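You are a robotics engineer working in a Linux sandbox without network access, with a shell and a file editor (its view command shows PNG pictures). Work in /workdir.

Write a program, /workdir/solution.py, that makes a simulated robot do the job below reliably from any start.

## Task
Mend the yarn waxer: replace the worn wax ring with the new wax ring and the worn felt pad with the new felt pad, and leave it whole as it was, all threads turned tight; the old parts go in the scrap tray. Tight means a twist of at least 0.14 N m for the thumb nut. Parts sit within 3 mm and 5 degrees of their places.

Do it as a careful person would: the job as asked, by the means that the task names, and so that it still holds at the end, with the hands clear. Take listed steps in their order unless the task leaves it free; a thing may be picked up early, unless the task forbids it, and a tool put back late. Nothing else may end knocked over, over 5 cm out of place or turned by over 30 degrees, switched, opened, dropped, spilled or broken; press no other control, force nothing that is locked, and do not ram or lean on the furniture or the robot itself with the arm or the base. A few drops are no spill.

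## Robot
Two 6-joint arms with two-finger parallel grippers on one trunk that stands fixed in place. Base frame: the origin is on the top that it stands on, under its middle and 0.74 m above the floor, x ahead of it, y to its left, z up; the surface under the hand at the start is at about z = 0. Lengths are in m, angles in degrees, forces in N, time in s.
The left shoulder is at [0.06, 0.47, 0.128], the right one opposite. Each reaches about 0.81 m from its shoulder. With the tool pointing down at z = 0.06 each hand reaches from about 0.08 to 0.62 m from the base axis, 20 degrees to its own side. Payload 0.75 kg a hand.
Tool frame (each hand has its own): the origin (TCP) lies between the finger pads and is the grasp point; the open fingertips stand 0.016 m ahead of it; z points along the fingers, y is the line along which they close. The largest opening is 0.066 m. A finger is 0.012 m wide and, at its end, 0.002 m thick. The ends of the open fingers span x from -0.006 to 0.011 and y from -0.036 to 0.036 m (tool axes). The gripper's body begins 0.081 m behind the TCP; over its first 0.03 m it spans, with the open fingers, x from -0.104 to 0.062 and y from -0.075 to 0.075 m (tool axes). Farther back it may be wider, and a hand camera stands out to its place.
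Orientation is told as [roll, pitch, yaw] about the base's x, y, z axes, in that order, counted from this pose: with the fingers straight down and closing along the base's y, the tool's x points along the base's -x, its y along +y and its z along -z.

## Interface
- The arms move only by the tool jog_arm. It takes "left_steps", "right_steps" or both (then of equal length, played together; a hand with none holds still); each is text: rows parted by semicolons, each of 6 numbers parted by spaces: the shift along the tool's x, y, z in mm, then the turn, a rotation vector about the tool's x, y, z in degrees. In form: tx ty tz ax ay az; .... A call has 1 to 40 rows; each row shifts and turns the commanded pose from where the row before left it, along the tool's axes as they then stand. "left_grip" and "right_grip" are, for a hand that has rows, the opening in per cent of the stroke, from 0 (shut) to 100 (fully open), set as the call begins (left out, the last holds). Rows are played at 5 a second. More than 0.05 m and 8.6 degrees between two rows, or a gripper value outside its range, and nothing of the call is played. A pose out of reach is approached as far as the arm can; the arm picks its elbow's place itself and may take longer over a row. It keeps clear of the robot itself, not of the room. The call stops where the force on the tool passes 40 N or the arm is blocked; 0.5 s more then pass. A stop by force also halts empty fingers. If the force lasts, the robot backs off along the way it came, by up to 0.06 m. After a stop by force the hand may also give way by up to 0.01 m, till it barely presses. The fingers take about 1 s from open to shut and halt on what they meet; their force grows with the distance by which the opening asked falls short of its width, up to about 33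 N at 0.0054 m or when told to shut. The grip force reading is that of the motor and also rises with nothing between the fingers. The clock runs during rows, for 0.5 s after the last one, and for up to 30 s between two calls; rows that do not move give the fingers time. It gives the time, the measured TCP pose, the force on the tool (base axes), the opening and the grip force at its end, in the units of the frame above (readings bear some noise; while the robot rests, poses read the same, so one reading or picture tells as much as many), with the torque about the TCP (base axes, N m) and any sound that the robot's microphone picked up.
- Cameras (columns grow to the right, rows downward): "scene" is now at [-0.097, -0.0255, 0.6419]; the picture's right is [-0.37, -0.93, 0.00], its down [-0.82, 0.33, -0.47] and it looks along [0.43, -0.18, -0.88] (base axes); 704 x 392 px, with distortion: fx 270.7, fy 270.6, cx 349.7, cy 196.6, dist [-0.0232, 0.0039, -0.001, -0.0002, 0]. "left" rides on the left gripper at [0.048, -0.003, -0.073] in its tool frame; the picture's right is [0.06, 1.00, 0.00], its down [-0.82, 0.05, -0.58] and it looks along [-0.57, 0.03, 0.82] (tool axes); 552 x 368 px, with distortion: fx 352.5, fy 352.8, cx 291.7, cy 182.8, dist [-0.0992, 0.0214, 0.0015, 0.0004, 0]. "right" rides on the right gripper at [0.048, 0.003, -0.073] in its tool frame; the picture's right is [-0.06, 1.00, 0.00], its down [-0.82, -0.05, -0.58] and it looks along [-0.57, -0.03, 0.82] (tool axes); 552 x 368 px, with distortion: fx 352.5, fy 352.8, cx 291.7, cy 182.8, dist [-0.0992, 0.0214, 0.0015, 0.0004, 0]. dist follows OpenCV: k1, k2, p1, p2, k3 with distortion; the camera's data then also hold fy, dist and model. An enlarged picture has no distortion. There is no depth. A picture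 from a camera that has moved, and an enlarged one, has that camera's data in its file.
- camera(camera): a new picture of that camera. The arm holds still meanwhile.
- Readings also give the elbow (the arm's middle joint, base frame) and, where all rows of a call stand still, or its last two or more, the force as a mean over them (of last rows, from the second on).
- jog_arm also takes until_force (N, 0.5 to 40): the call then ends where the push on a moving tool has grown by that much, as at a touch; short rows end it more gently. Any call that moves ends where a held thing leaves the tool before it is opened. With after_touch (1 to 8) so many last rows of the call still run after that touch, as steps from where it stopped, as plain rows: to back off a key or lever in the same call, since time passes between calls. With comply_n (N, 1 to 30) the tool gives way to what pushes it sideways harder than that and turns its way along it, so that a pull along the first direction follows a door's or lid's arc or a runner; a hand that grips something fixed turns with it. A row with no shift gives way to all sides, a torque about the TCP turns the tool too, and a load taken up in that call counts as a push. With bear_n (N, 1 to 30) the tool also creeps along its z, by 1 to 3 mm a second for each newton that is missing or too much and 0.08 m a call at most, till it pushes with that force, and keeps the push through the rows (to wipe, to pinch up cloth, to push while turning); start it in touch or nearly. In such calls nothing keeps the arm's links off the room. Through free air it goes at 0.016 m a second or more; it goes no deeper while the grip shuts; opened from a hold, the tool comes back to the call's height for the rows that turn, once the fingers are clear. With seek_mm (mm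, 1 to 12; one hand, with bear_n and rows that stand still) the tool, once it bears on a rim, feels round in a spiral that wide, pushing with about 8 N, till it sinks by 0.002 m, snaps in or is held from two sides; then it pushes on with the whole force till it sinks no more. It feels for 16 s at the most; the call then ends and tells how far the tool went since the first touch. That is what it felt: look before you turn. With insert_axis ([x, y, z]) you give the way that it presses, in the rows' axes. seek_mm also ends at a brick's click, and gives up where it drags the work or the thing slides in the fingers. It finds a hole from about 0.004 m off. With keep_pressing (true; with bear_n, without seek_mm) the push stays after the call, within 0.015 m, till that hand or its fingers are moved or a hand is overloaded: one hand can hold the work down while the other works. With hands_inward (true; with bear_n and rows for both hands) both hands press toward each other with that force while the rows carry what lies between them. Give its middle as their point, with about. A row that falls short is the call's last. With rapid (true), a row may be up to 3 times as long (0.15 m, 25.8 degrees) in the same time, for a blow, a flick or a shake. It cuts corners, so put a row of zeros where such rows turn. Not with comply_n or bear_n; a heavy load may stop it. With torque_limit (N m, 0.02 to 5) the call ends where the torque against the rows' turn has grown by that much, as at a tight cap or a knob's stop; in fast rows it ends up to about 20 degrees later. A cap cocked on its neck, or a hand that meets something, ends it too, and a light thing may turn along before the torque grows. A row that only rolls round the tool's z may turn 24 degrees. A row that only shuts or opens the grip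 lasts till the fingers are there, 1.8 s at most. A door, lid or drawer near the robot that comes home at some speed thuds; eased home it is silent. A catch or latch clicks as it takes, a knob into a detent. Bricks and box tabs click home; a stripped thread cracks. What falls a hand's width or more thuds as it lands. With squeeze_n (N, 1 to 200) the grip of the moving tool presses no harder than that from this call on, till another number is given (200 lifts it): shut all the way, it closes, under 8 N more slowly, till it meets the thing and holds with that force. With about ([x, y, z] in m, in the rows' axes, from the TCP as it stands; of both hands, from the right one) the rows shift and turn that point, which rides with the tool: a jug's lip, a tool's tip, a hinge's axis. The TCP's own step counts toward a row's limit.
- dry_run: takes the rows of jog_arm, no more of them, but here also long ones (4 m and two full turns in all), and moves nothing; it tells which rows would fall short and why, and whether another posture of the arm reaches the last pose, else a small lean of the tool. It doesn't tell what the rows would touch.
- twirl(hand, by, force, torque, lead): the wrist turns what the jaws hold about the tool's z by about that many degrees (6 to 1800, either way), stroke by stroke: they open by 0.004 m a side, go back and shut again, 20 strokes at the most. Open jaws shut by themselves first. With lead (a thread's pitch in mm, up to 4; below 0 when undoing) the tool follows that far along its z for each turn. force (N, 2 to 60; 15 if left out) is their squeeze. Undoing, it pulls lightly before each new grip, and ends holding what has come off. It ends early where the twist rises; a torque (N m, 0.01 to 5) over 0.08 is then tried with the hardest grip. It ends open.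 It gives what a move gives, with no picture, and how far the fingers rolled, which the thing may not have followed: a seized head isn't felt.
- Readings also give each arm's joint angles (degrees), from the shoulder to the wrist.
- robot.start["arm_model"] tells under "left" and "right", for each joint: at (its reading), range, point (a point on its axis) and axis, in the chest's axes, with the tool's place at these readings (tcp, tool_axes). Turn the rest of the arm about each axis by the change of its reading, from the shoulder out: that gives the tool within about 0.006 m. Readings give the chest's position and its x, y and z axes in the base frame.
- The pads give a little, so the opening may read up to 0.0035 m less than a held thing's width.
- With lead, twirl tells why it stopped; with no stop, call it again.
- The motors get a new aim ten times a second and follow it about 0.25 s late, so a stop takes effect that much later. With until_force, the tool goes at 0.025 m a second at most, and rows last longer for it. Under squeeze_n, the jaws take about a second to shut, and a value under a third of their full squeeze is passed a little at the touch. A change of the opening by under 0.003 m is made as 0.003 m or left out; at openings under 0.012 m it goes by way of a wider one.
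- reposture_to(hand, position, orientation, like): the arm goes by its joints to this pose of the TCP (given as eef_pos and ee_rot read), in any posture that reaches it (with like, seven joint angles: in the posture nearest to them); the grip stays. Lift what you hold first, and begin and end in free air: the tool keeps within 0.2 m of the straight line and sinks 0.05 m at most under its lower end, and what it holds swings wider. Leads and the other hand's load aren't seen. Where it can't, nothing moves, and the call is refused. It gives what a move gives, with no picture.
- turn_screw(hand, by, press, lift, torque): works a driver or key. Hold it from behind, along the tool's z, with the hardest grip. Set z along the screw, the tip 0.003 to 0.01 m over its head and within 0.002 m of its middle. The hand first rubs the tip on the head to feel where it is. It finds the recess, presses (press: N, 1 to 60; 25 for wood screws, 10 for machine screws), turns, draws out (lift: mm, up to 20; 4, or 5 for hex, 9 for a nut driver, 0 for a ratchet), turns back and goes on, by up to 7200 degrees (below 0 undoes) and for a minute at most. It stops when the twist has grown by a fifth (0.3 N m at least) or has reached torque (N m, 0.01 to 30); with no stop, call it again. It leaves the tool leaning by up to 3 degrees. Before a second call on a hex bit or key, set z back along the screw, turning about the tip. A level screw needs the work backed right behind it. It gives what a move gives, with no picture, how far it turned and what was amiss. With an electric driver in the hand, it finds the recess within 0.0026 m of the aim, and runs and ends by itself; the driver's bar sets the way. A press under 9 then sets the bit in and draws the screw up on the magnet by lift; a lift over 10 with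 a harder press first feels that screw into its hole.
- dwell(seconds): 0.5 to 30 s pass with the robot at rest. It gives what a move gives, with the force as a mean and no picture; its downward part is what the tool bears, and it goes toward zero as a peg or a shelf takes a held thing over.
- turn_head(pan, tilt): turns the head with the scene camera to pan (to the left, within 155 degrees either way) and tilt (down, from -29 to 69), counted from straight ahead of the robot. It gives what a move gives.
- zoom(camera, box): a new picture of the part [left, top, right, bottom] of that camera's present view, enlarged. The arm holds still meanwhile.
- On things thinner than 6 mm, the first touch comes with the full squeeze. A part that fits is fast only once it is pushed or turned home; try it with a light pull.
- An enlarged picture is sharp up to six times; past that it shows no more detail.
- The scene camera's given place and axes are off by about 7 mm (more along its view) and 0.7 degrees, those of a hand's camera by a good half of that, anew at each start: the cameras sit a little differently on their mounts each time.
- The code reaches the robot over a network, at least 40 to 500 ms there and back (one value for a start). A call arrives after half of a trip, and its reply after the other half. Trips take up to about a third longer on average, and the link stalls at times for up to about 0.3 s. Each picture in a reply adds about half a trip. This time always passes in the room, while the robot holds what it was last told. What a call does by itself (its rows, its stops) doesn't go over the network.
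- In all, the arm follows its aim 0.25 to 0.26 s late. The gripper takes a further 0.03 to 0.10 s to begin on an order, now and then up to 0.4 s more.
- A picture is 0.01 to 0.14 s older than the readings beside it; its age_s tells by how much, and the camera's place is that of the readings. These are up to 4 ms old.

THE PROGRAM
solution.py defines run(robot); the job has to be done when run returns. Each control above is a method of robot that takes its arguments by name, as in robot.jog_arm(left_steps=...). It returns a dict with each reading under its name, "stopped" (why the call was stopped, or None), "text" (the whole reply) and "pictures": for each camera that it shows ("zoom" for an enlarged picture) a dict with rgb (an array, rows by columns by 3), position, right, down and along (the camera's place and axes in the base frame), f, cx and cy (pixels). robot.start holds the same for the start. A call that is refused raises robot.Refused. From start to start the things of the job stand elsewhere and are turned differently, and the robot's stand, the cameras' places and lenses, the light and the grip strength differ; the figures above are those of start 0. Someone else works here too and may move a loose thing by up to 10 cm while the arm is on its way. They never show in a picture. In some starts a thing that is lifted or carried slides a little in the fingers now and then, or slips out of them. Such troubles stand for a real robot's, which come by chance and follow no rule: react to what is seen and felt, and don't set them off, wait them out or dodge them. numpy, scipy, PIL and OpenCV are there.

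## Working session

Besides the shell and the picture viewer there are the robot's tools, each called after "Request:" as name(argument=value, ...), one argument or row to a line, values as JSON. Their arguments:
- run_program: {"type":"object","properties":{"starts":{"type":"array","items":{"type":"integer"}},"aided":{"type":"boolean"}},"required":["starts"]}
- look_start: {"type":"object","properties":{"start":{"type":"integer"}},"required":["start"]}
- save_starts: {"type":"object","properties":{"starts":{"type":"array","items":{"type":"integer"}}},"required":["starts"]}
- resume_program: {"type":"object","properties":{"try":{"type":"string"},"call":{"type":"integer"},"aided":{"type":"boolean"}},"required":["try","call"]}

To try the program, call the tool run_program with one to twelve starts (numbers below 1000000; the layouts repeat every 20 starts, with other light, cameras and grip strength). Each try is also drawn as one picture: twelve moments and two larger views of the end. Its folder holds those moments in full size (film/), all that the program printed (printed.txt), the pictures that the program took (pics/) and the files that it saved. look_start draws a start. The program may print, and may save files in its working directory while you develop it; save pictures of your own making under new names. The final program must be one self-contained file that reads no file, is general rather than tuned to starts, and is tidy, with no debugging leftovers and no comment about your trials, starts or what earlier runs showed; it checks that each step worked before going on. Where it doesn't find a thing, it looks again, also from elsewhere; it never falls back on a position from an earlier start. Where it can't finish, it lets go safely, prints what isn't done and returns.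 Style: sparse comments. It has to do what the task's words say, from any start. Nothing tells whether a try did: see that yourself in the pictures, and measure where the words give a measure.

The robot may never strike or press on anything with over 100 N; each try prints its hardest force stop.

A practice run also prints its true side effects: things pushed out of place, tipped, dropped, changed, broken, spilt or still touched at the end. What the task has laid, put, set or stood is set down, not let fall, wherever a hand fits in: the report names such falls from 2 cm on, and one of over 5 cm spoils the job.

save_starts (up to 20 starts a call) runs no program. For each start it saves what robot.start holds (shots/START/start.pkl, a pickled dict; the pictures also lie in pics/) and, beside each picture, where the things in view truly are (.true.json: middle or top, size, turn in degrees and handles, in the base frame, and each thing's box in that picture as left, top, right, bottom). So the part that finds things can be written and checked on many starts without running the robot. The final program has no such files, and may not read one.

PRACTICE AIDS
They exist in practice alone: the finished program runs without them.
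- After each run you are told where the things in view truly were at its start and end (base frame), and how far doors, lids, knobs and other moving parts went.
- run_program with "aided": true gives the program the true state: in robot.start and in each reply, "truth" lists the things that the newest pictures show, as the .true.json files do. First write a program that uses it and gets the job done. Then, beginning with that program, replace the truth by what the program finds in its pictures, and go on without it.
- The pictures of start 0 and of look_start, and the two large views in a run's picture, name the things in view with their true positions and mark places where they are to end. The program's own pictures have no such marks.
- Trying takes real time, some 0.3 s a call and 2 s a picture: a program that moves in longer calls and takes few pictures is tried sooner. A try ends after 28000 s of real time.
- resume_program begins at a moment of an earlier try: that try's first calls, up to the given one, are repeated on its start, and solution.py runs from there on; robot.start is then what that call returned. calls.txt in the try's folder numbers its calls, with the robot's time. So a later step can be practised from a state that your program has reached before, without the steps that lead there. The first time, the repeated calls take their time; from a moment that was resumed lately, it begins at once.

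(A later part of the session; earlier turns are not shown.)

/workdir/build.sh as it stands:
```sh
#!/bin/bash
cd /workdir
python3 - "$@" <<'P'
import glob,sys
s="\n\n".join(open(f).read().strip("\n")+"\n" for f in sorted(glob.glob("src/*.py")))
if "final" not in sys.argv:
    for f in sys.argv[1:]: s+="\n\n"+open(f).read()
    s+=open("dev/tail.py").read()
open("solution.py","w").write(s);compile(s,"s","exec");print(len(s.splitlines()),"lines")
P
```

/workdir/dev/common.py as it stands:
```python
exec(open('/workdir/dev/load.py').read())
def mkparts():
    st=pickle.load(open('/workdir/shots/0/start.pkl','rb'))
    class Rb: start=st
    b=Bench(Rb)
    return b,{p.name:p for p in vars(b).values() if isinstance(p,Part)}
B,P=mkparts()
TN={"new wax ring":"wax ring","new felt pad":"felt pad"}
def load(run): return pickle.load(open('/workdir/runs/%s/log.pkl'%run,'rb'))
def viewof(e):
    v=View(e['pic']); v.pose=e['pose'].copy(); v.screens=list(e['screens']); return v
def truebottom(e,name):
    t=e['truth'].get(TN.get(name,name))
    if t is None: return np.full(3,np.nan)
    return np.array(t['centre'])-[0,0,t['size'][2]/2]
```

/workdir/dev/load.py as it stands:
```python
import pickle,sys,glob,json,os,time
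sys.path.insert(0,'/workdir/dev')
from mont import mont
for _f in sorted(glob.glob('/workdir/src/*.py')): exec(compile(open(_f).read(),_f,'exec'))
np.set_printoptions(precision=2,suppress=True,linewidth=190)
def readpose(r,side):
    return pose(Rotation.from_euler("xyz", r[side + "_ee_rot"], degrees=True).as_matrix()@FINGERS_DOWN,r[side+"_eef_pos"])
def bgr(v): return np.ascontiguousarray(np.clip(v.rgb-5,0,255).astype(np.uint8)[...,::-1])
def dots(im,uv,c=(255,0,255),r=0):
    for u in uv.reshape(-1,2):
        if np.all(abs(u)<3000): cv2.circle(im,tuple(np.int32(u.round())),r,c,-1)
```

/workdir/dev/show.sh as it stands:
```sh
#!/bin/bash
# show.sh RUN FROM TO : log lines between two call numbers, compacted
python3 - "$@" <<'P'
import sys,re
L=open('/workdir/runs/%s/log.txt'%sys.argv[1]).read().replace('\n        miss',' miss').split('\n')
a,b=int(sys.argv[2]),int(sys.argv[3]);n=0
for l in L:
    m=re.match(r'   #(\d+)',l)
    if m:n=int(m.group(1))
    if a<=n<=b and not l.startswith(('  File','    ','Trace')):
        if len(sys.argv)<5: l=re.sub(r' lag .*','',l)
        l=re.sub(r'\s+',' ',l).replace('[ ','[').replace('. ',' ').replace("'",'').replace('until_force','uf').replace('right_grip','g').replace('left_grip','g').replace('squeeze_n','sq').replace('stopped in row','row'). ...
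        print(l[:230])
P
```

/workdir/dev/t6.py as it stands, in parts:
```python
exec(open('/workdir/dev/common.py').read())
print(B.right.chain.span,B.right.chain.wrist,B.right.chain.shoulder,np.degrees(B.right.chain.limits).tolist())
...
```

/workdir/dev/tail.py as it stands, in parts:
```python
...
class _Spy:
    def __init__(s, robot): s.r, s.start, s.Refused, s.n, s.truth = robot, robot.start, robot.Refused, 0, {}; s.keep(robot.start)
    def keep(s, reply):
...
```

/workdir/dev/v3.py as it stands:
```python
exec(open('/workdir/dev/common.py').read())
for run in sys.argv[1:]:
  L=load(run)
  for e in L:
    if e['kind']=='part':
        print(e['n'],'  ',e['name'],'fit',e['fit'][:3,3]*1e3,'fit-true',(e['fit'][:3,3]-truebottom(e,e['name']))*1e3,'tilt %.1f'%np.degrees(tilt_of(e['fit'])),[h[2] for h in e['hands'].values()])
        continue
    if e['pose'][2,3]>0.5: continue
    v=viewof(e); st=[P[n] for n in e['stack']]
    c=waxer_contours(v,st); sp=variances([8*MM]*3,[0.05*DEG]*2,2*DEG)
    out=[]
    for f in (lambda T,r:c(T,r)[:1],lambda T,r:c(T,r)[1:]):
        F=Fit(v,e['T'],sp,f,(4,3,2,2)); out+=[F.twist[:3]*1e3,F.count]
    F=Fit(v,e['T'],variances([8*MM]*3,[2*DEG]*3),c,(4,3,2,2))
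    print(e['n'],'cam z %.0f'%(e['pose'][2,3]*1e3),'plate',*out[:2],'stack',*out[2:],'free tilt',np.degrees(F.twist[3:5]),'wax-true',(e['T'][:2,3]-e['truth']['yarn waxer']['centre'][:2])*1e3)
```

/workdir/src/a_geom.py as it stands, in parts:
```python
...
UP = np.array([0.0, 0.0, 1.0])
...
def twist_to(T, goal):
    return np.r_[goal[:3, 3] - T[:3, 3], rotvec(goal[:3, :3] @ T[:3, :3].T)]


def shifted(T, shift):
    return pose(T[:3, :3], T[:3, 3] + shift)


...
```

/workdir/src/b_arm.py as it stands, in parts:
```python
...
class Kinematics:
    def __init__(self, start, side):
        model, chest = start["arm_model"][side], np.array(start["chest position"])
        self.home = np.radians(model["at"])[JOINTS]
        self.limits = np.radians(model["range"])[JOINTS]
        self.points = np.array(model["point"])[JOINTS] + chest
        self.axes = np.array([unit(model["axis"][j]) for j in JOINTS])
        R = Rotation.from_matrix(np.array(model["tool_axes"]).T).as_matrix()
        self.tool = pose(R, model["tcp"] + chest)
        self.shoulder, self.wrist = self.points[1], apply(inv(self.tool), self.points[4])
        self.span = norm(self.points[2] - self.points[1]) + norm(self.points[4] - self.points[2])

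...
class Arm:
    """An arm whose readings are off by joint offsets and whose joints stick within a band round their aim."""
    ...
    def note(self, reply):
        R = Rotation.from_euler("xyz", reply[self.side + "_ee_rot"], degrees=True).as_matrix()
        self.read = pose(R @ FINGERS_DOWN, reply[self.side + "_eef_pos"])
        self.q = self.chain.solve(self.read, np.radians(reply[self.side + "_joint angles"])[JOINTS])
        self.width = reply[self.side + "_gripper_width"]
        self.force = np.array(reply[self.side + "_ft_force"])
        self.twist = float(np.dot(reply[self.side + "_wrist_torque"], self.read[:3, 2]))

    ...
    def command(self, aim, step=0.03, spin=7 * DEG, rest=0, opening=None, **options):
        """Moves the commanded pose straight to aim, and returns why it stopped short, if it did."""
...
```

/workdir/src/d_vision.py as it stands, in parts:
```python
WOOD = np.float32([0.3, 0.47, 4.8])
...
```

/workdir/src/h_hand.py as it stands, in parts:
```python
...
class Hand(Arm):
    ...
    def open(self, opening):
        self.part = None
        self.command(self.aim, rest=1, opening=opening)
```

```bash
cd /workdir && dev/show.sh 027_start1 100 142; python3 dev/v3.py 027_start1
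```

```text
 #100 camera {camera: right}
 fit thumb nut at [272 -156.4 36.6] moved [-1 -1.7 1.1] [0.8 -0.3] share 0.84
 #101 r [-6.4 5.2 27.4 0.1 0.7 -0.8] p [264 -149.9 29.2] F [0.1 0.7 2.2] tz 0.00 w 28.3/32.9 miss [-2.3 0.5 2.4]
 #102 r [-3.1 -3.9 2.6 0.1 0.1 0.3] p [265.4 -151.2 23.3] F [-2.5 -2.9 0.9] tz -0.05 w 28.3/33.2 miss [-0.9 -0.8 -1.6]
 #103 r [-1.9 -0.1 -5.6 0.1 -0.9 -0 ] p [267.2 -149.9 24.5] F [-1.6 -1.4 -2.7] tz -0.04 w 28.3/33.0 miss [0.9 0.5 -0.4]
 #104 r [7.5 0.8 17.3 -0.1 1.6 0.1] {uf: 8} p [266.8 -151.2 20.6] F [-1.9 -2.7 -0.8] tz -0.01 w 28.3/33.4 STOP row 4 (right hand): touch; the miss [0.5 -0.8 4.7]
let_go right (after #104)
 #105 r [0 0 0 0 0 0.] {g: 63.24} p [267.2 -150.9 21.7] F [-2.1 -4.7 0.2] tz -0.02 w 41.2/0.1 
 #106 r [-5.8 0.5 -31.6 0 -1.6 -0.1] p [268.1 -149.1 42.9] F [0.9 0.4 -3.7] tz -0.07 w 41.2/0.0 miss [0.9 1.3 1.2]
 #107 r [0.6 2.1 -111.8 -0.2 -0 -0.4] p [270 -145.1 154.5] F [0 0.1 -3.8] tz -0.03 w 41.2/0.1 miss [2.2 3.9 -1 ]
fetch thumb nut (after #107)
pick right thumb nut (after #107)
 #108 r [28.6 -0.4 4.3 -0.4 -0.7 0.6] {g: 100.0} p [256.8 -166.9 157.9] F [3 3.9 0.5] tz -0.01 w 66.1/0.0 miss [-0.2 0.6 2.6]
 #109 r [3.1 -2.5 88.7 0.4 1.5 0.1] p [254.9 -170.7 75.6] F [0.7 0.5 3.4] tz -0.02 w 66.1/0.0 miss [-2.3 -3.1 0.3]
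 #110 camera {camera: right}
 fit thumb nut at [270.9 -152.3 3.4] moved [0.4 -1.5 1.7] [0.2 -0 ] share 0.97
close_on right thumb nut (after #110)
 #111 r [-28 0.5 21.8 0.1 -1.2 -0.2] {g: 69.29} p [266.9 -151 48.5] F [-2.5 -3.1 0.8] tz -0.01 w 46.1/0.0 miss [-0.8 0.8 -0.6]
 #112 camera {camera: right}
 fit thumb nut at [271.3 -151.4 1.4] moved [0.4 0.9 -2 ] [0 -0.1] share 0.76
 #113 r [4.6 0.5 8.6 -0.2 0.6 0.2] p [266.9 -151.3 44 ] F [1.1 0.4 2.8] tz 0.03 w 46.1/0.1 miss [-1.1 -0.3 1 ]
 #114 r [-5.4 -0.9 -2.7 -0.2 -0.2 0.3] p [267.8 -149.1 43.3] F [-2.5 -4.9 0.4] tz 0.04 w 46.1/0.0 miss [-0.2 1.8 0.2]
 #115 r [4.5 -0.8 -1.5 -0 -0 0.1] p [267.7 -149.2 43.2] F [2.5 3.4 -0.1] tz 0.03 w 46.1/0.0 miss [-0.3 1.7 0.1]
 #116 r [0.7 -1 -2.2 0 -0.6 -0 ] p [266.9 -152.2 41.5] F [2.9 5.4 -1.7] tz 0.03 w 46.1/0.1 miss [-1.1 -1.3 -1.6]
 #117 r [-5.2 -0.4 -3.9 0.1 -0.8 -0 ] p [268.5 -151.4 43.3] F [1.1 1.4 -1.9] tz 0.00 w 46.1/0.0 miss [0.5 -0.5 0.2]
 #118 r [7.8 0.7 34.4 -0 2.1 -0.1] {uf: 12} p [267.4 -153.3 20.3] F [0.5 -0.1 2 ] tz 0.00 w 46.1/0.2 miss [-0.7 -2.4 0.2]
 #119 r [-7.1 0.5 -2.9 0.1 -1 -0.1] p [269.5 -150.5 20.2] F [-1.1 -3.6 1 ] tz 0.01 w 46.1/0.0 miss [1.4 0.4 0.1]
 #120 r [3.2 0.9 -1.4 0 0 -0.1] p [268.6 -151.5 19.2] F [2.5 2.8 -1.1] tz 0.01 w 46.1/0.2 miss [0.5 -0.6 -0.9]
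 #121 r [-0.8 0.6 -2.7 0 -0.4 -0.2] p [267.2 -151.4 18.7] F [3.4 6 -1.6] tz -0.03 w 46.1/0.1 miss [-1 -0.5 -1.4]
 #122 r [-3.7 -1.2 -3.3 -0.1 -0.4 0.2] p [267.4 -151 19.6] F [0.5 1.6 -3 ] tz 0.02 w 46.1/0.2 miss [-0.8 -0.1 -0.5]
 #123 r [-0.2 -0.7 0.4 -0.1 0.1 0.2] p [267.5 -150.8 19.9] F [0.7 0.6 -2.8] tz 0.00 w 46.1/0.0 miss [-0.7 0.1 -0.2]
 #124 r [0 0 0 0 0 0.] {sq: 16, g: 0.0} p [268.4 -150.4 22 ] F [-1 -0.7 0.2] tz -0.04 w 28.6/16.0 
 #125 r [0.2 0.6 -20.6 -0.1 0.1 -0.1] p [267 -152.2 38.5] F [1 0.3 -4 ] tz 0.04 w 28.6/15.6 miss [-1.3 -1.8 -3.5]
screw (after #125)
look_at_waxer (after #125)
 #126 r [-1.5 3 -116.1 -0.2 -0 -0.4] p [267.7 -148.7 152.1] F [0 0.5 -2.9] tz 0.00 w 28.6/15.7 miss [1 3.4 -3.3]
 #127 r [69.8 111.6 -0.2 0.2 1.3 -14.9] p [137.8 -162.7 160.7] F [0.8 4.9 0.3] tz 0.03 w 28.6/15.5 miss [-2 -0.7 0.5]
look_past_part right (after #127)
 #128 camera {camera: right}
 fit thumb nut at [141.9 -163.7 140.8] moved [0.1 0.6 0.3] [0.8 0.1] share 0.78
 waxer [161.2 -91.5 0.1] tilt 0.02 errR [-0.2 0.3 -0.2 -0.7 -1.1 -0.7]
stroke_middle (after #128)
 #129 r [-79.4 0.7 14 0.4 0.6 -0.1] p [157.9 -89.8 148.3] F [-2 -4.7 -1.5] tz 0.02 w 28.6/15.8 miss [0.7 2 -0.2]
 #130 r [4.8 -0.1 13.9 -0.1 0.5 0.1] p [157.6 -91.2 139.4] F [-0.5 1.2 1.8] tz 0.00 w 28.6/15.8 miss [0.4 0.6 0.9]
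look_past_part right (after #130)
 #131 camera {camera: right}
 fit thumb nut at [162.9 -91.8 118.2] moved [0 0.2 -0.1] [0.8 -0.3] share 0.71
 #132 r [-0.1 1.4 7 -0.1 1 -0 ] p [157.4 -91.1 132.3] F [-0.3 -0.7 0.9] tz 0.00 w 28.6/15.4 miss [0.2 0.6 0.7]
 #133 r [0.6 -0.4 0.5 -0.1 0.2 0.1] p [157.1 -92.3 130.5] F [-1 -3.7 -1.1] tz -0.02 w 28.6/16.0 miss [-0.1 -0.6 -1.1]
 #134 r [-0.3 -0.1 -7.8 -0.1 -1.4 0 ] p [156.5 -91.6 130.5] F [1.6 4.9 -0.8] tz -0.02 w 28.6/16.0 miss [-0.7 0.1 -1.1]
 #135 r [-0.1 -0.9 -1.1 0.1 -0.2 -0.1] p [156.8 -91.5 131 ] F [0.1 5.7 -0.1] tz -0.02 w 28.6/15.6 miss [-0.4 0.2 -0.6]
 #136 r [0.1 -0.5 -0.6 -0 -0.2 -0.1] p [156.9 -91.4 131.2] F [0.8 5.3 -1.4] tz -0.03 w 28.6/15.8 miss [-0.3 0.3 -0.4]
 #137 r [0.2 -0.3 -0.3 -0 -0.1 -0.1] p [156.9 -91.6 132.3] F [1.2 7.2 0.9] tz -0.01 w 28.6/15.9 miss [-0.3 0.1 0.7]
 #138 r [-0.8 -0.3 4.2 -0.1 0.7 0 ] p [158 -91.6 132.6] F [-0.1 1 -0.8] tz 0.03 w 28.6/15.4 miss [0.8 0.1 1 ]
 #139 r [-0.7 1.1 2.6 -0 0.6 -0.1] p [157.7 -92.5 132.4] F [-1.8 -3.9 -0.7] tz 0.00 w 28.6/15.1 miss [0.5 -0.8 0.8]
 #140 r [-1 0.8 0.3 -0 0 -0 ] p [157.7 -92.5 131.3] F [-0.9 -5.3 -1.2] tz 0.01 w 28.6/15.7 miss [0.5 -0.8 -0.3]
 #141 r [-0.5 0.6 -0.3 -0 -0.1 -0 ] p [157.6 -91.8 130.6] F [-1.5 -4.7 -1.9] tz 0.03 w 28.6/15.7 miss [0.4 -0.1 -1 ]
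slide (after #141)
 #142 r [2.6 -0.1 13.1 0 0.2 0.1] {uf: 18} p [158.1 -89.6 128.3] F [0.8 1.3 15.8] tz -0.01 w 28.6/16.1 miss [0.9 2.1 6.8]
<run_path>.Trouble: the thumb nut doesnt go on the stud


10 cam z 254 plate [-0.07  0.    0.35] 142 stack [ 0.13 -0.36 -0.48] 75 free tilt [ 0. -0.] wax-true [12.68  1.6 ]
13 cam z 240 plate [ 0.   -0.04  0.72] 183 stack [ 0.05  0.13 -0.34] 79 free tilt [ 0.01 -0.  ] wax-true [ 6.1  -0.88]
17 cam z 230 plate [-0.11 -0.55  0.31] 129 stack [ 0.11  0.39 -0.52] 70 free tilt [-0.02 -0.05] wax-true [ 6.11 -0.53]
100    thumb nut fit [ 271.95 -156.43   36.6 ] fit-true [ 4.95 -2.43  1.1 ] tilt 0.9 ['thumb nut', None]
110    thumb nut fit [ 270.92 -152.3     3.4 ] fit-true [ 4.92 -3.3   2.9 ] tilt 0.2 [None, None]
112    thumb nut fit [ 271.28 -151.4     1.37] fit-true [ 5.28 -2.4   0.87] tilt 0.2 [None, None]
128    thumb nut fit [ 141.85 -163.66  140.84] fit-true [ 4.85 -1.66  1.34] tilt 0.3 ['thumb nut', None]
128 cam z 232 plate [-0.13 -0.34  0.33] 81 stack [0. 0. 0.] 0 free tilt [0.18 0.08] wax-true [ 5.23 -0.51]
131    thumb nut fit [162.93 -91.79 118.23] fit-true [ 5.93 -1.79  0.73] tilt 1.0 ['thumb nut', None]
```

View /workdir/runs/027_start1/film.png

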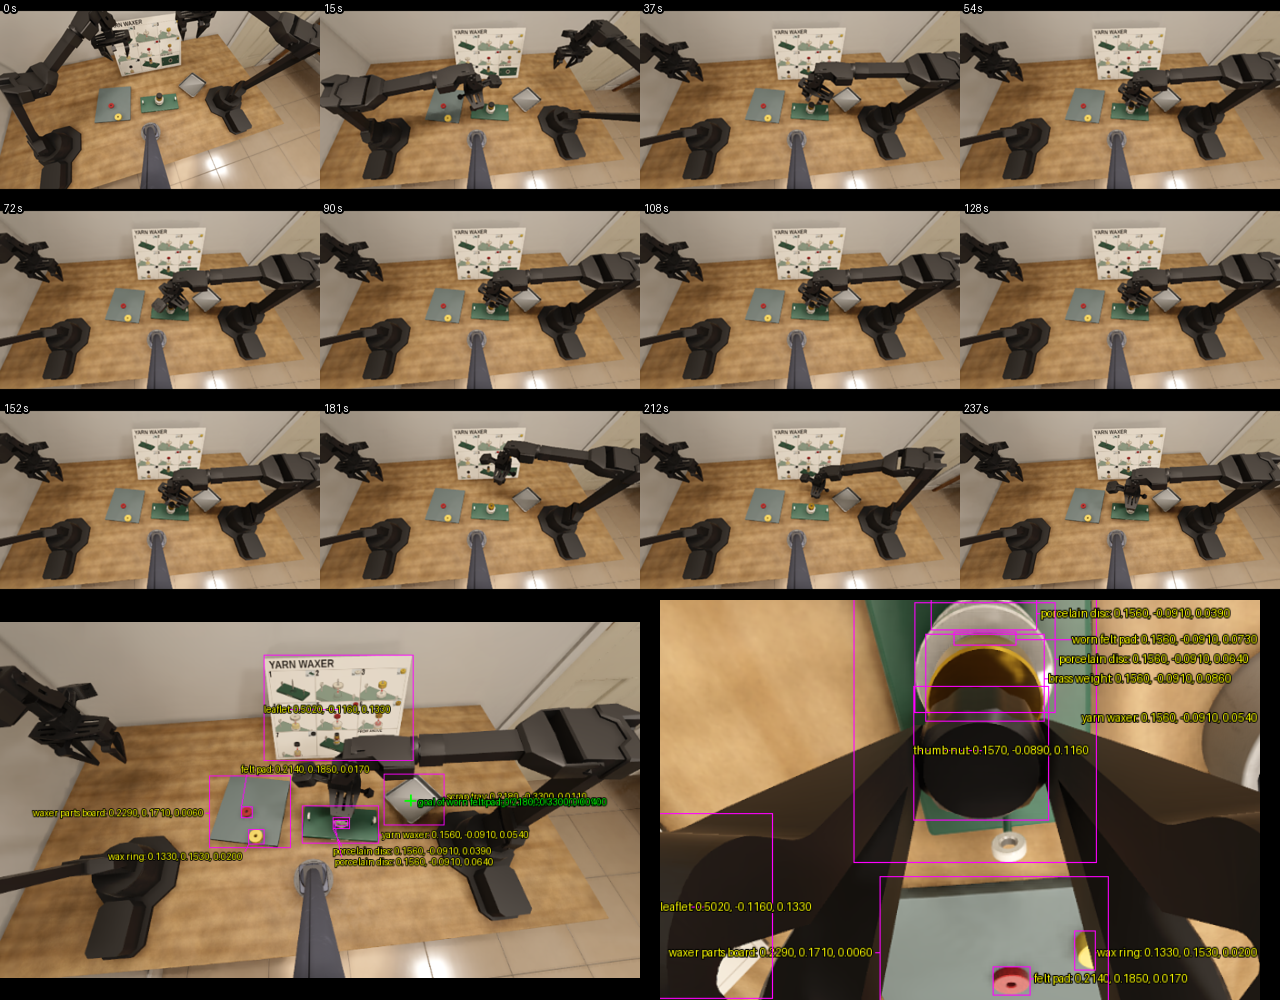

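```bash
cd /workdir && cat > dev/x_creep.py <<'E'
def run(robot):
    h = Arm(robot, "right", np.zeros(12))
    T0 = h.read
    def show(tag): print(tag, twist_to(h.aim, h.read)[:3]*1e3, "lag", np.degrees(h.lag).round(2).tolist(), "F", h.force)
    for dz in (0.02, -0.012):
        h.command(shifted(h.aim, dz * UP)); show("move")
        for n in (2, 2, 7, 7, 17):
            h.command(h.aim, rest=n - 1); show("rest %d" % n)
    h.command(shifted(h.aim, 0.02 * UP)); show("move")
    for s in (1, 1, 3, 5):
        h.note(robot.dwell(seconds=s)); show("dwell %d" % s)
    h.command(shifted(h.aim, -0.02 * UP), rest=25); show("move+25")
    h.command(shifted(h.aim, [0, 0.001, 0]), rest=15); show("y+1")
    h.command(shifted(h.aim, [0.001, 0, 0]), rest=15); show("x+1")
    h.command(shifted(h.aim, [0, 0, -0.001]), rest=15); show("z-1")
E
./build.sh dev/x_creep.py
```

```text
1247 lines
```

Request:
resume_program(
  try="runs/027_start1",
  call=130,
)

```text
start 1: the program ran to its end; ended at 281 s after 21 calls; force stops 0; side effects: waxer nut is still touched; picture: runs/028_start1/film.png
truly, at the start (base frame, m): yarn waxer middle [0.156, -0.09, 0.054], turned -99.0 degrees; porcelain disc middle [0.156, -0.09, 0.039], turned -99.0 degrees; wax ring middle [0.133, 0.153, 0.02], turned -90.0 degrees; porcelain disc middle [0.156, -0.09, 0.064], turned -99.0 degrees; felt pad middle [0.214, 0.185, 0.017], turned -132.0 degrees; brass weight middle [0.156, -0.09, 0.086], turned -99.0 degrees; thumb nut middle [0.156, -0.09, 0.105], turned -99.0 degrees; scrap tray top [0.218, -0.33, 0.004], turned -60.0 degrees; leaflet middle [0.502, -0.116, 0.133], turned -92.0 degrees; waxer parts board middle [0.229, 0.171, 0.006], turned -101.0 degrees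; scrap tray middle [0.218, -0.33, 0.011], turned -60.0 degrees
truly, at the end (base frame, m): yarn waxer middle [0.156, -0.091, 0.054], turned -99.0 degrees; porcelain disc middle [0.156, -0.091, 0.039], turned -99.0 degrees; wax ring middle [0.133, 0.153, 0.02], turned -90.0 degrees; porcelain disc middle [0.156, -0.091, 0.064], turned -99.0 degrees; felt pad middle [0.214, 0.185, 0.017], turned -132.0 degrees; brass weight middle [0.156, -0.091, 0.086], turned -99.0 degrees; thumb nut middle [0.157, -0.091, 0.132], turned -148.0 degrees; worn felt pad middle [0.156, -0.091, 0.073], turned -99.0 degrees; scrap tray top [0.218, -0.33, 0.004], turned -60.0 degrees; scrap tray middle [0.218, -0.33, 0.011], turned -60.0 degrees; waxer parts board middle [0.229, 0.171, 0.006], turned -101.0 degrees; leaflet middle [0.502, -0.116, 0.133], turned -92.0 degrees
move [-0.4 -1.4 -9.2] lag [0.0, -0.8, -0.74, -0.02, 0.44, 0.01] F [-1.4 -2.  -2. ]
rest 2 [-0.4 -1.5 -8.7] lag [0.01, -0.83, -0.61, -0.02, 0.23, 0.01] F [-0.1 -1.2 -2.1]
rest 2 [-0.4 -1.4 -8.3] lag [0.0, -0.76, -0.61, -0.02, 0.28, 0.01] F [ 0.2 -1.9 -2.2]
rest 7 [-0.3 -1.1 -7.9] lag [0.01, -0.74, -0.56, -0.01, 0.3, 0.01] F [ 0.5 -0.2 -1.1]
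rest 7 [-0.1 -1.1 -7.5] lag [0.03, -0.73, -0.49, -0.01, 0.23, 0.04] F [-0.4 -0.5 -1.8]
rest 17 [-0.1 -0.7 -6.8] lag [0.02, -0.71, -0.38, -0.01, 0.2, 0.02] F [ 0.  -0.6 -2.4]
move [ 0.2  0.6 -0.2] lag [0.01, -0.25, 0.3, -0.0, -0.25, 0.01] F [-0.7  1.6  2.1]
rest 2 [ 0.3  0.5 -0.8] lag [0.03, -0.27, 0.2, -0.0, -0.14, 0.03] F [0.2 0.9 1.4]
rest 2 [ 0.3  0.4 -1. ] lag [0.03, -0.26, 0.15, -0.0, -0.09, 0.03] F [0.3 1.  1.7]
rest 7 [ 0.2  0.2 -1.5] lag [0.02, -0.3, 0.11, -0.0, -0.11, 0.02] F [-0.6  1.7  1.4]
rest 7 [ 0.2  0.  -1.8] lag [0.03, -0.28, 0.02, -0.0, -0.04, 0.03] F [0.2 0.9 0.7]
rest 17 [ 0.3 -0.2 -2.3] lag [0.05, -0.34, -0.0, -0.01, -0.06, -0.04] F [-0.5  0.7  1.3]
move [ -0.4  -2.2 -12.6] lag [0.04, -1.07, -1.05, -0.02, 0.52, 0.04] F [ 0.5  1.  -2.4]
dwell 1 [ -0.7  -2.1 -11.9] lag [-0.01, -0.98, -1.03, -0.02, 0.51, -0.0] F [ 0.2 -0.1 -4.1]
dwell 1 [ -0.2  -2.1 -11.1] lag [0.06, -0.97, -0.88, -0.02, 0.36, 0.06] F [ 1.7  0.8 -2.8]
dwell 3 [ -0.6  -1.8 -10.4] lag [-0.01, -0.85, -0.9, -0.02, 0.46, -0.0] F [ 0.2  0.7 -1.3]
dwell 5 [-0.3 -1.3 -9. ] lag [0.06, -0.77, -0.73, -0.11, 0.41, 0.08] F [ 0.1  1.6 -1.7]
move+25 [-0.2 -1.4 -3.1] lag [0.08, -0.07, -0.52, -0.1, 0.29, 0.1] F [-0.2  0.8  1.7]
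y+1 [-0.2 -2.2 -3.2] lag [0.1, 0.07, -0.73, -0.1, 0.36, 0.13] F [-0.2 -3.1  0.3]
x+1 [-0.8 -2.1 -3.3] lag [0.02, 0.07, -0.76, -0.11, 0.38, 0.04] F [-1.  -1.8 -0.8]
z-1 [-1.  -2.  -2.5] lag [-0.01, 0.1, -0.63, -0.11, 0.24, 0.01] F [-0.1 -0.8  1. ]
```

```bash
cd /workdir && cat > dev/x_seek.py <<'E'
def run(robot):
    h = Arm(robot, "right", np.zeros(12))
    def nut(): return [t["centre"] for t in robot.last["truth"] if t["name"] == "thumb nut"]
    def show(tag): print(tag, h.read[:3,3]*1e3, "F", h.force, nut(), "clock", robot.last["clock"])
    show("start") if hasattr(robot, "last") else None
    s = h.command(h.aim, rest=2, bear_n=5, seek_mm=3); show(s)
    print(robot.last["text"][:900])
    h.command(h.aim, rest=2); show("rest")
E
./build.sh dev/x_seek.py
```

```text
1240 lines
```

Request:
resume_program(
  try="runs/027_start1",
  call=142,
  aided=true,
)

```text
start 1: the program ran to its end; ended at 237 s after 0 calls; force stops 0; side effects: waxer nut is still touched; picture: runs/029_start1/film.png
truly, at the start (base frame, m): yarn waxer middle [0.156, -0.09, 0.054], turned -99.0 degrees; porcelain disc middle [0.156, -0.09, 0.039], turned -99.0 degrees; wax ring middle [0.133, 0.153, 0.02], turned -90.0 degrees; porcelain disc middle [0.156, -0.09, 0.064], turned -99.0 degrees; felt pad middle [0.214, 0.185, 0.017], turned -132.0 degrees; brass weight middle [0.156, -0.09, 0.086], turned -99.0 degrees; thumb nut middle [0.156, -0.09, 0.105], turned -99.0 degrees; scrap tray top [0.218, -0.33, 0.004], turned -60.0 degrees; leaflet middle [0.502, -0.116, 0.133], turned -92.0 degrees; waxer parts board middle [0.229, 0.171, 0.006], turned -101.0 degrees; scrap tray middle [0.218, -0.33, 0.011], turned -60.0 degrees
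truly, at the end (base frame, m): yarn waxer middle [0.156, -0.091, 0.054], turned -99.0 degrees; porcelain disc middle [0.156, -0.091, 0.039], turned -99.0 degrees; wax ring middle [0.133, 0.153, 0.02], turned -90.0 degrees; porcelain disc middle [0.156, -0.091, 0.064], turned -99.0 degrees; felt pad middle [0.214, 0.185, 0.017], turned -132.0 degrees; brass weight middle [0.156, -0.091, 0.086], turned -99.0 degrees; thumb nut middle [0.157, -0.089, 0.116], turned -149.0 degrees; worn felt pad middle [0.156, -0.091, 0.073], turned -99.0 degrees; scrap tray top [0.218, -0.33, 0.004], turned -60.0 degrees; scrap tray middle [0.218, -0.33, 0.011], turned -60.0 degrees; waxer parts board middle [0.229, 0.171, 0.006], turned -101.0 degrees; leaflet middle [0.502, -0.116, 0.133], turned -92.0 degrees
TypeError: 'function' object is not subscriptable after 0
```

```bash
cd /workdir && sed -i 's/s.keep(robot.start)$/s.keep(robot.start); s.last = robot.start/' dev/tail.py && ./build.sh dev/x_seek.py
```

```text
1240 lines
```

Request:
resume_program(
  try="runs/027_start1",
  call=142,
  aided=true,
)

```text
start 1: the program ran to its end; ended at 248 s after 2 calls; force stops 0; side effects: waxer nut is still touched; picture: runs/030_start1/film.png
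truly, at the start (base frame, m): yarn waxer middle [0.156, -0.09, 0.054], turned -99.0 degrees; porcelain disc middle [0.156, -0.09, 0.039], turned -99.0 degrees; wax ring middle [0.133, 0.153, 0.02], turned -90.0 degrees; porcelain disc middle [0.156, -0.09, 0.064], turned -99.0 degrees; felt pad middle [0.214, 0.185, 0.017], turned -132.0 degrees; brass weight middle [0.156, -0.09, 0.086], turned -99.0 degrees; thumb nut middle [0.156, -0.09, 0.105], turned -99.0 degrees; scrap tray top [0.218, -0.33, 0.004], turned -60.0 degrees; leaflet middle [0.502, -0.116, 0.133], turned -92.0 degrees; waxer parts board middle [0.229, 0.171, 0.006], turned -101.0 degrees; scrap tray middle [0.218, -0.33, 0.011], turned -60.0 degrees
truly, at the end (base frame, m): yarn waxer middle [0.156, -0.091, 0.054], turned -99.0 degrees; porcelain disc middle [0.156, -0.091, 0.039], turned -99.0 degrees; wax ring middle [0.133, 0.153, 0.02], turned -90.0 degrees; porcelain disc middle [0.156, -0.091, 0.064], turned -99.0 degrees; felt pad middle [0.214, 0.185, 0.017], turned -132.0 degrees; brass weight middle [0.156, -0.091, 0.086], turned -99.0 degrees; thumb nut middle [0.155, -0.092, 0.111], turned -149.0 degrees; worn felt pad middle [0.156, -0.091, 0.073], turned -99.0 degrees; scrap tray top [0.218, -0.33, 0.004], turned -60.0 degrees; scrap tray middle [0.218, -0.33, 0.011], turned -60.0 degrees; waxer parts board middle [0.229, 0.171, 0.006], turned -101.0 degrees; leaflet middle [0.502, -0.116, 0.133], turned -92.0 degrees
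start [158.2 -89.6 128.2] F [ 0.6  2.  15.4] [[0.157, -0.089, 0.117]] clock 236.6
stopped in row 3 (right hand): it sank and bears again, or is held from two sides; the commanded pose is now the measured one [156.3 -92.4 122.4] F [-0.5 -1.2 -3.9] [[0.156, -0.091, 0.111]] clock 246.8
clock: 246.8
left_eef_pos: [0.2928, 0.4741, 0.208]
left_ee_rot: [-0.1, 2.4, -1.3]
left_ft_force: [0.5, 0.8, 0.0]
left_mean force: [-0.04, 0.03, 0.07]
left_wrist_torque: [-0.02, -0.01, 0.0]
left_gripper_width: 0.0661
left_gripper_force: 0.1
left_joint angles: [-1.0, -22.1, 0.0, 116.1, 0.0, 88.5, -2.3]
left_elbow: [0.0019, 0.469, 0.4279]
right_eef_pos: [0.1563, -0.0924, 0.1224]
right_ee_rot: [0.4, 0.8, 74.7]
right_ft_force: [-0.5, -1.2, -3.9]
right_mean force: [0.47, 0.16, 7.24]
right_wrist_torque: [0.02, -0.09, -0.01]
right_gripper_width: 0.0286
right_gripper_force: 15.6
right_joint angles: [75.5, 9.3, 0.0, 98.6, 0.4, 72.9, 0.6]
right_elbow: [0.0869, -0.3659, 0.414]
right joints allow a turn about the tool's z of: [170.0, -170.0]
the right tool went since the first touch: [-0.0019, -0.003, -0.0056]
chest position: [0.0, -0.0, 0.1279]
chest axes: [[1.0, 0.0, 0.0], [0.0, 1.0, 0.0], [0.0, 0.
rest [156.2 -92.7 122.5] F [ 0.3 -1.6 -1.4] [[0.155, -0.092, 0.111]] clock 248.3
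```

```bash
cd /workdir && cat runs/*/log.txt | grep -o "STOP.*" | sed 's/row [0-9]*/row N/; s/(left/(right/' | sort | uniq -c | sort -rn | head; grep -h -o "SOUND.*" runs/*/log.txt | sort | uniq -c | head; cat > /tmp/w.py <<'E'
exec(open('/workdir/dev/common.py').read())
for run in ['023_start0','023_start1','022_start2']:
    out=[]
    for e in load(run):
        v=viewof(e); t=np.log(v.rgb) @ np.float32([[1, 0, 0], [-1, 1, 1], [0, -1, 0]])
        w=t[(abs(t - WOOD) < [0.16, 0.2, 0.8]).all(-1)]
        out.append('%s%d:%s(%dk)'%('H' if e['pose'][2,3]>.5 else '',e['n'],np.round(np.median(w,0),2).tolist() if len(w) else '-',len(w)//1000))
    print(run,v.size,' '.join(out[:30:2]).replace(', ',','))
st=pickle.load(open('/workdir/shots/0/start.pkl','rb')); print(np.array(st['arm_model']['right']['range']))
print([viewof(e).size for e in load('023_start0')[:1]])
E
python3 /tmp/w.py | sed -E 's/([0-9]\.[0-9]{2})[0-9]+/\1/g'
```

```text
     19 STOP stopped in row N (right hand): the force on the tool changed by as much as was asked; the  
      5 STOP stopped in row N (right hand): the held thing left the tool; the commanded pose is now the 
      3 STOP stopped in row N (right hand): the force on the tool changed by as much as was asked; the c 
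      2 STOP stopped in row N (right hand): the held thing left the tool; the commanded pose is now the  
      1 STOP stopped in row N (right hand): it sank and bears again, or is held from two sides; the com 
023_start0 [552 368] H8:[0.27,0.38,4.86](182k) 13:[0.23,0.34,5.03](92k) 99:[0.23,0.36,5.0](91k) 110:[0.23,0.36,5.0](64k) 131:[0.23,0.34,5.03](80k) 146:[0.23,0.37,4.96](98k) 157:[0.25,0.37,4.94](108k) 184:[0.23,0.34,4.96](83k) 206:[0.23,0.37,4.96](64k) 218:[0.25,0.36,5.28](45k) 242:[0.25,0.37,4.86](111k)
023_start1 [552 368] H8:[0.21,0.40,4.88](155k) 13:[0.28,0.43,5.05](97k) 102:[0.28,0.46,4.94](100k) 116:[0.28,0.43,5.03](69k) 139:[0.28,0.43,5.11](95k) 160:[0.31,0.46,4.80](81k) 172:[0.31,0.46,4.75](89k) 193:[0.28,0.43,5.01](94k) 210:[0.31,0.49,4.88](67k) 222:[0.20,0.37,5.21](61k) 252:[0.31,0.47,4.96](96k) 270:[0.27,0.43,5.09](76k) 273:[0.28,0.43,4.98](59k) 291:[0.31,0.47,4.82](104k) 305:[0.27,0.43,5.07](75k)
022_start2 [552 368] H8:[0.31,0.50,4.94](157k) 13:[0.27,0.43,4.98](81k) 89:[0.28,0.46,4.80](90k) 100:[0.28,0.46,4.92](73k)
[[-175.  175.]
 [-104.   70.]
 [   0.    0.]
 [   2.  178.]
 [-175.  175.]
 [-105.  126.]
 [-175.  175.]]
[array([704, 390])]
```

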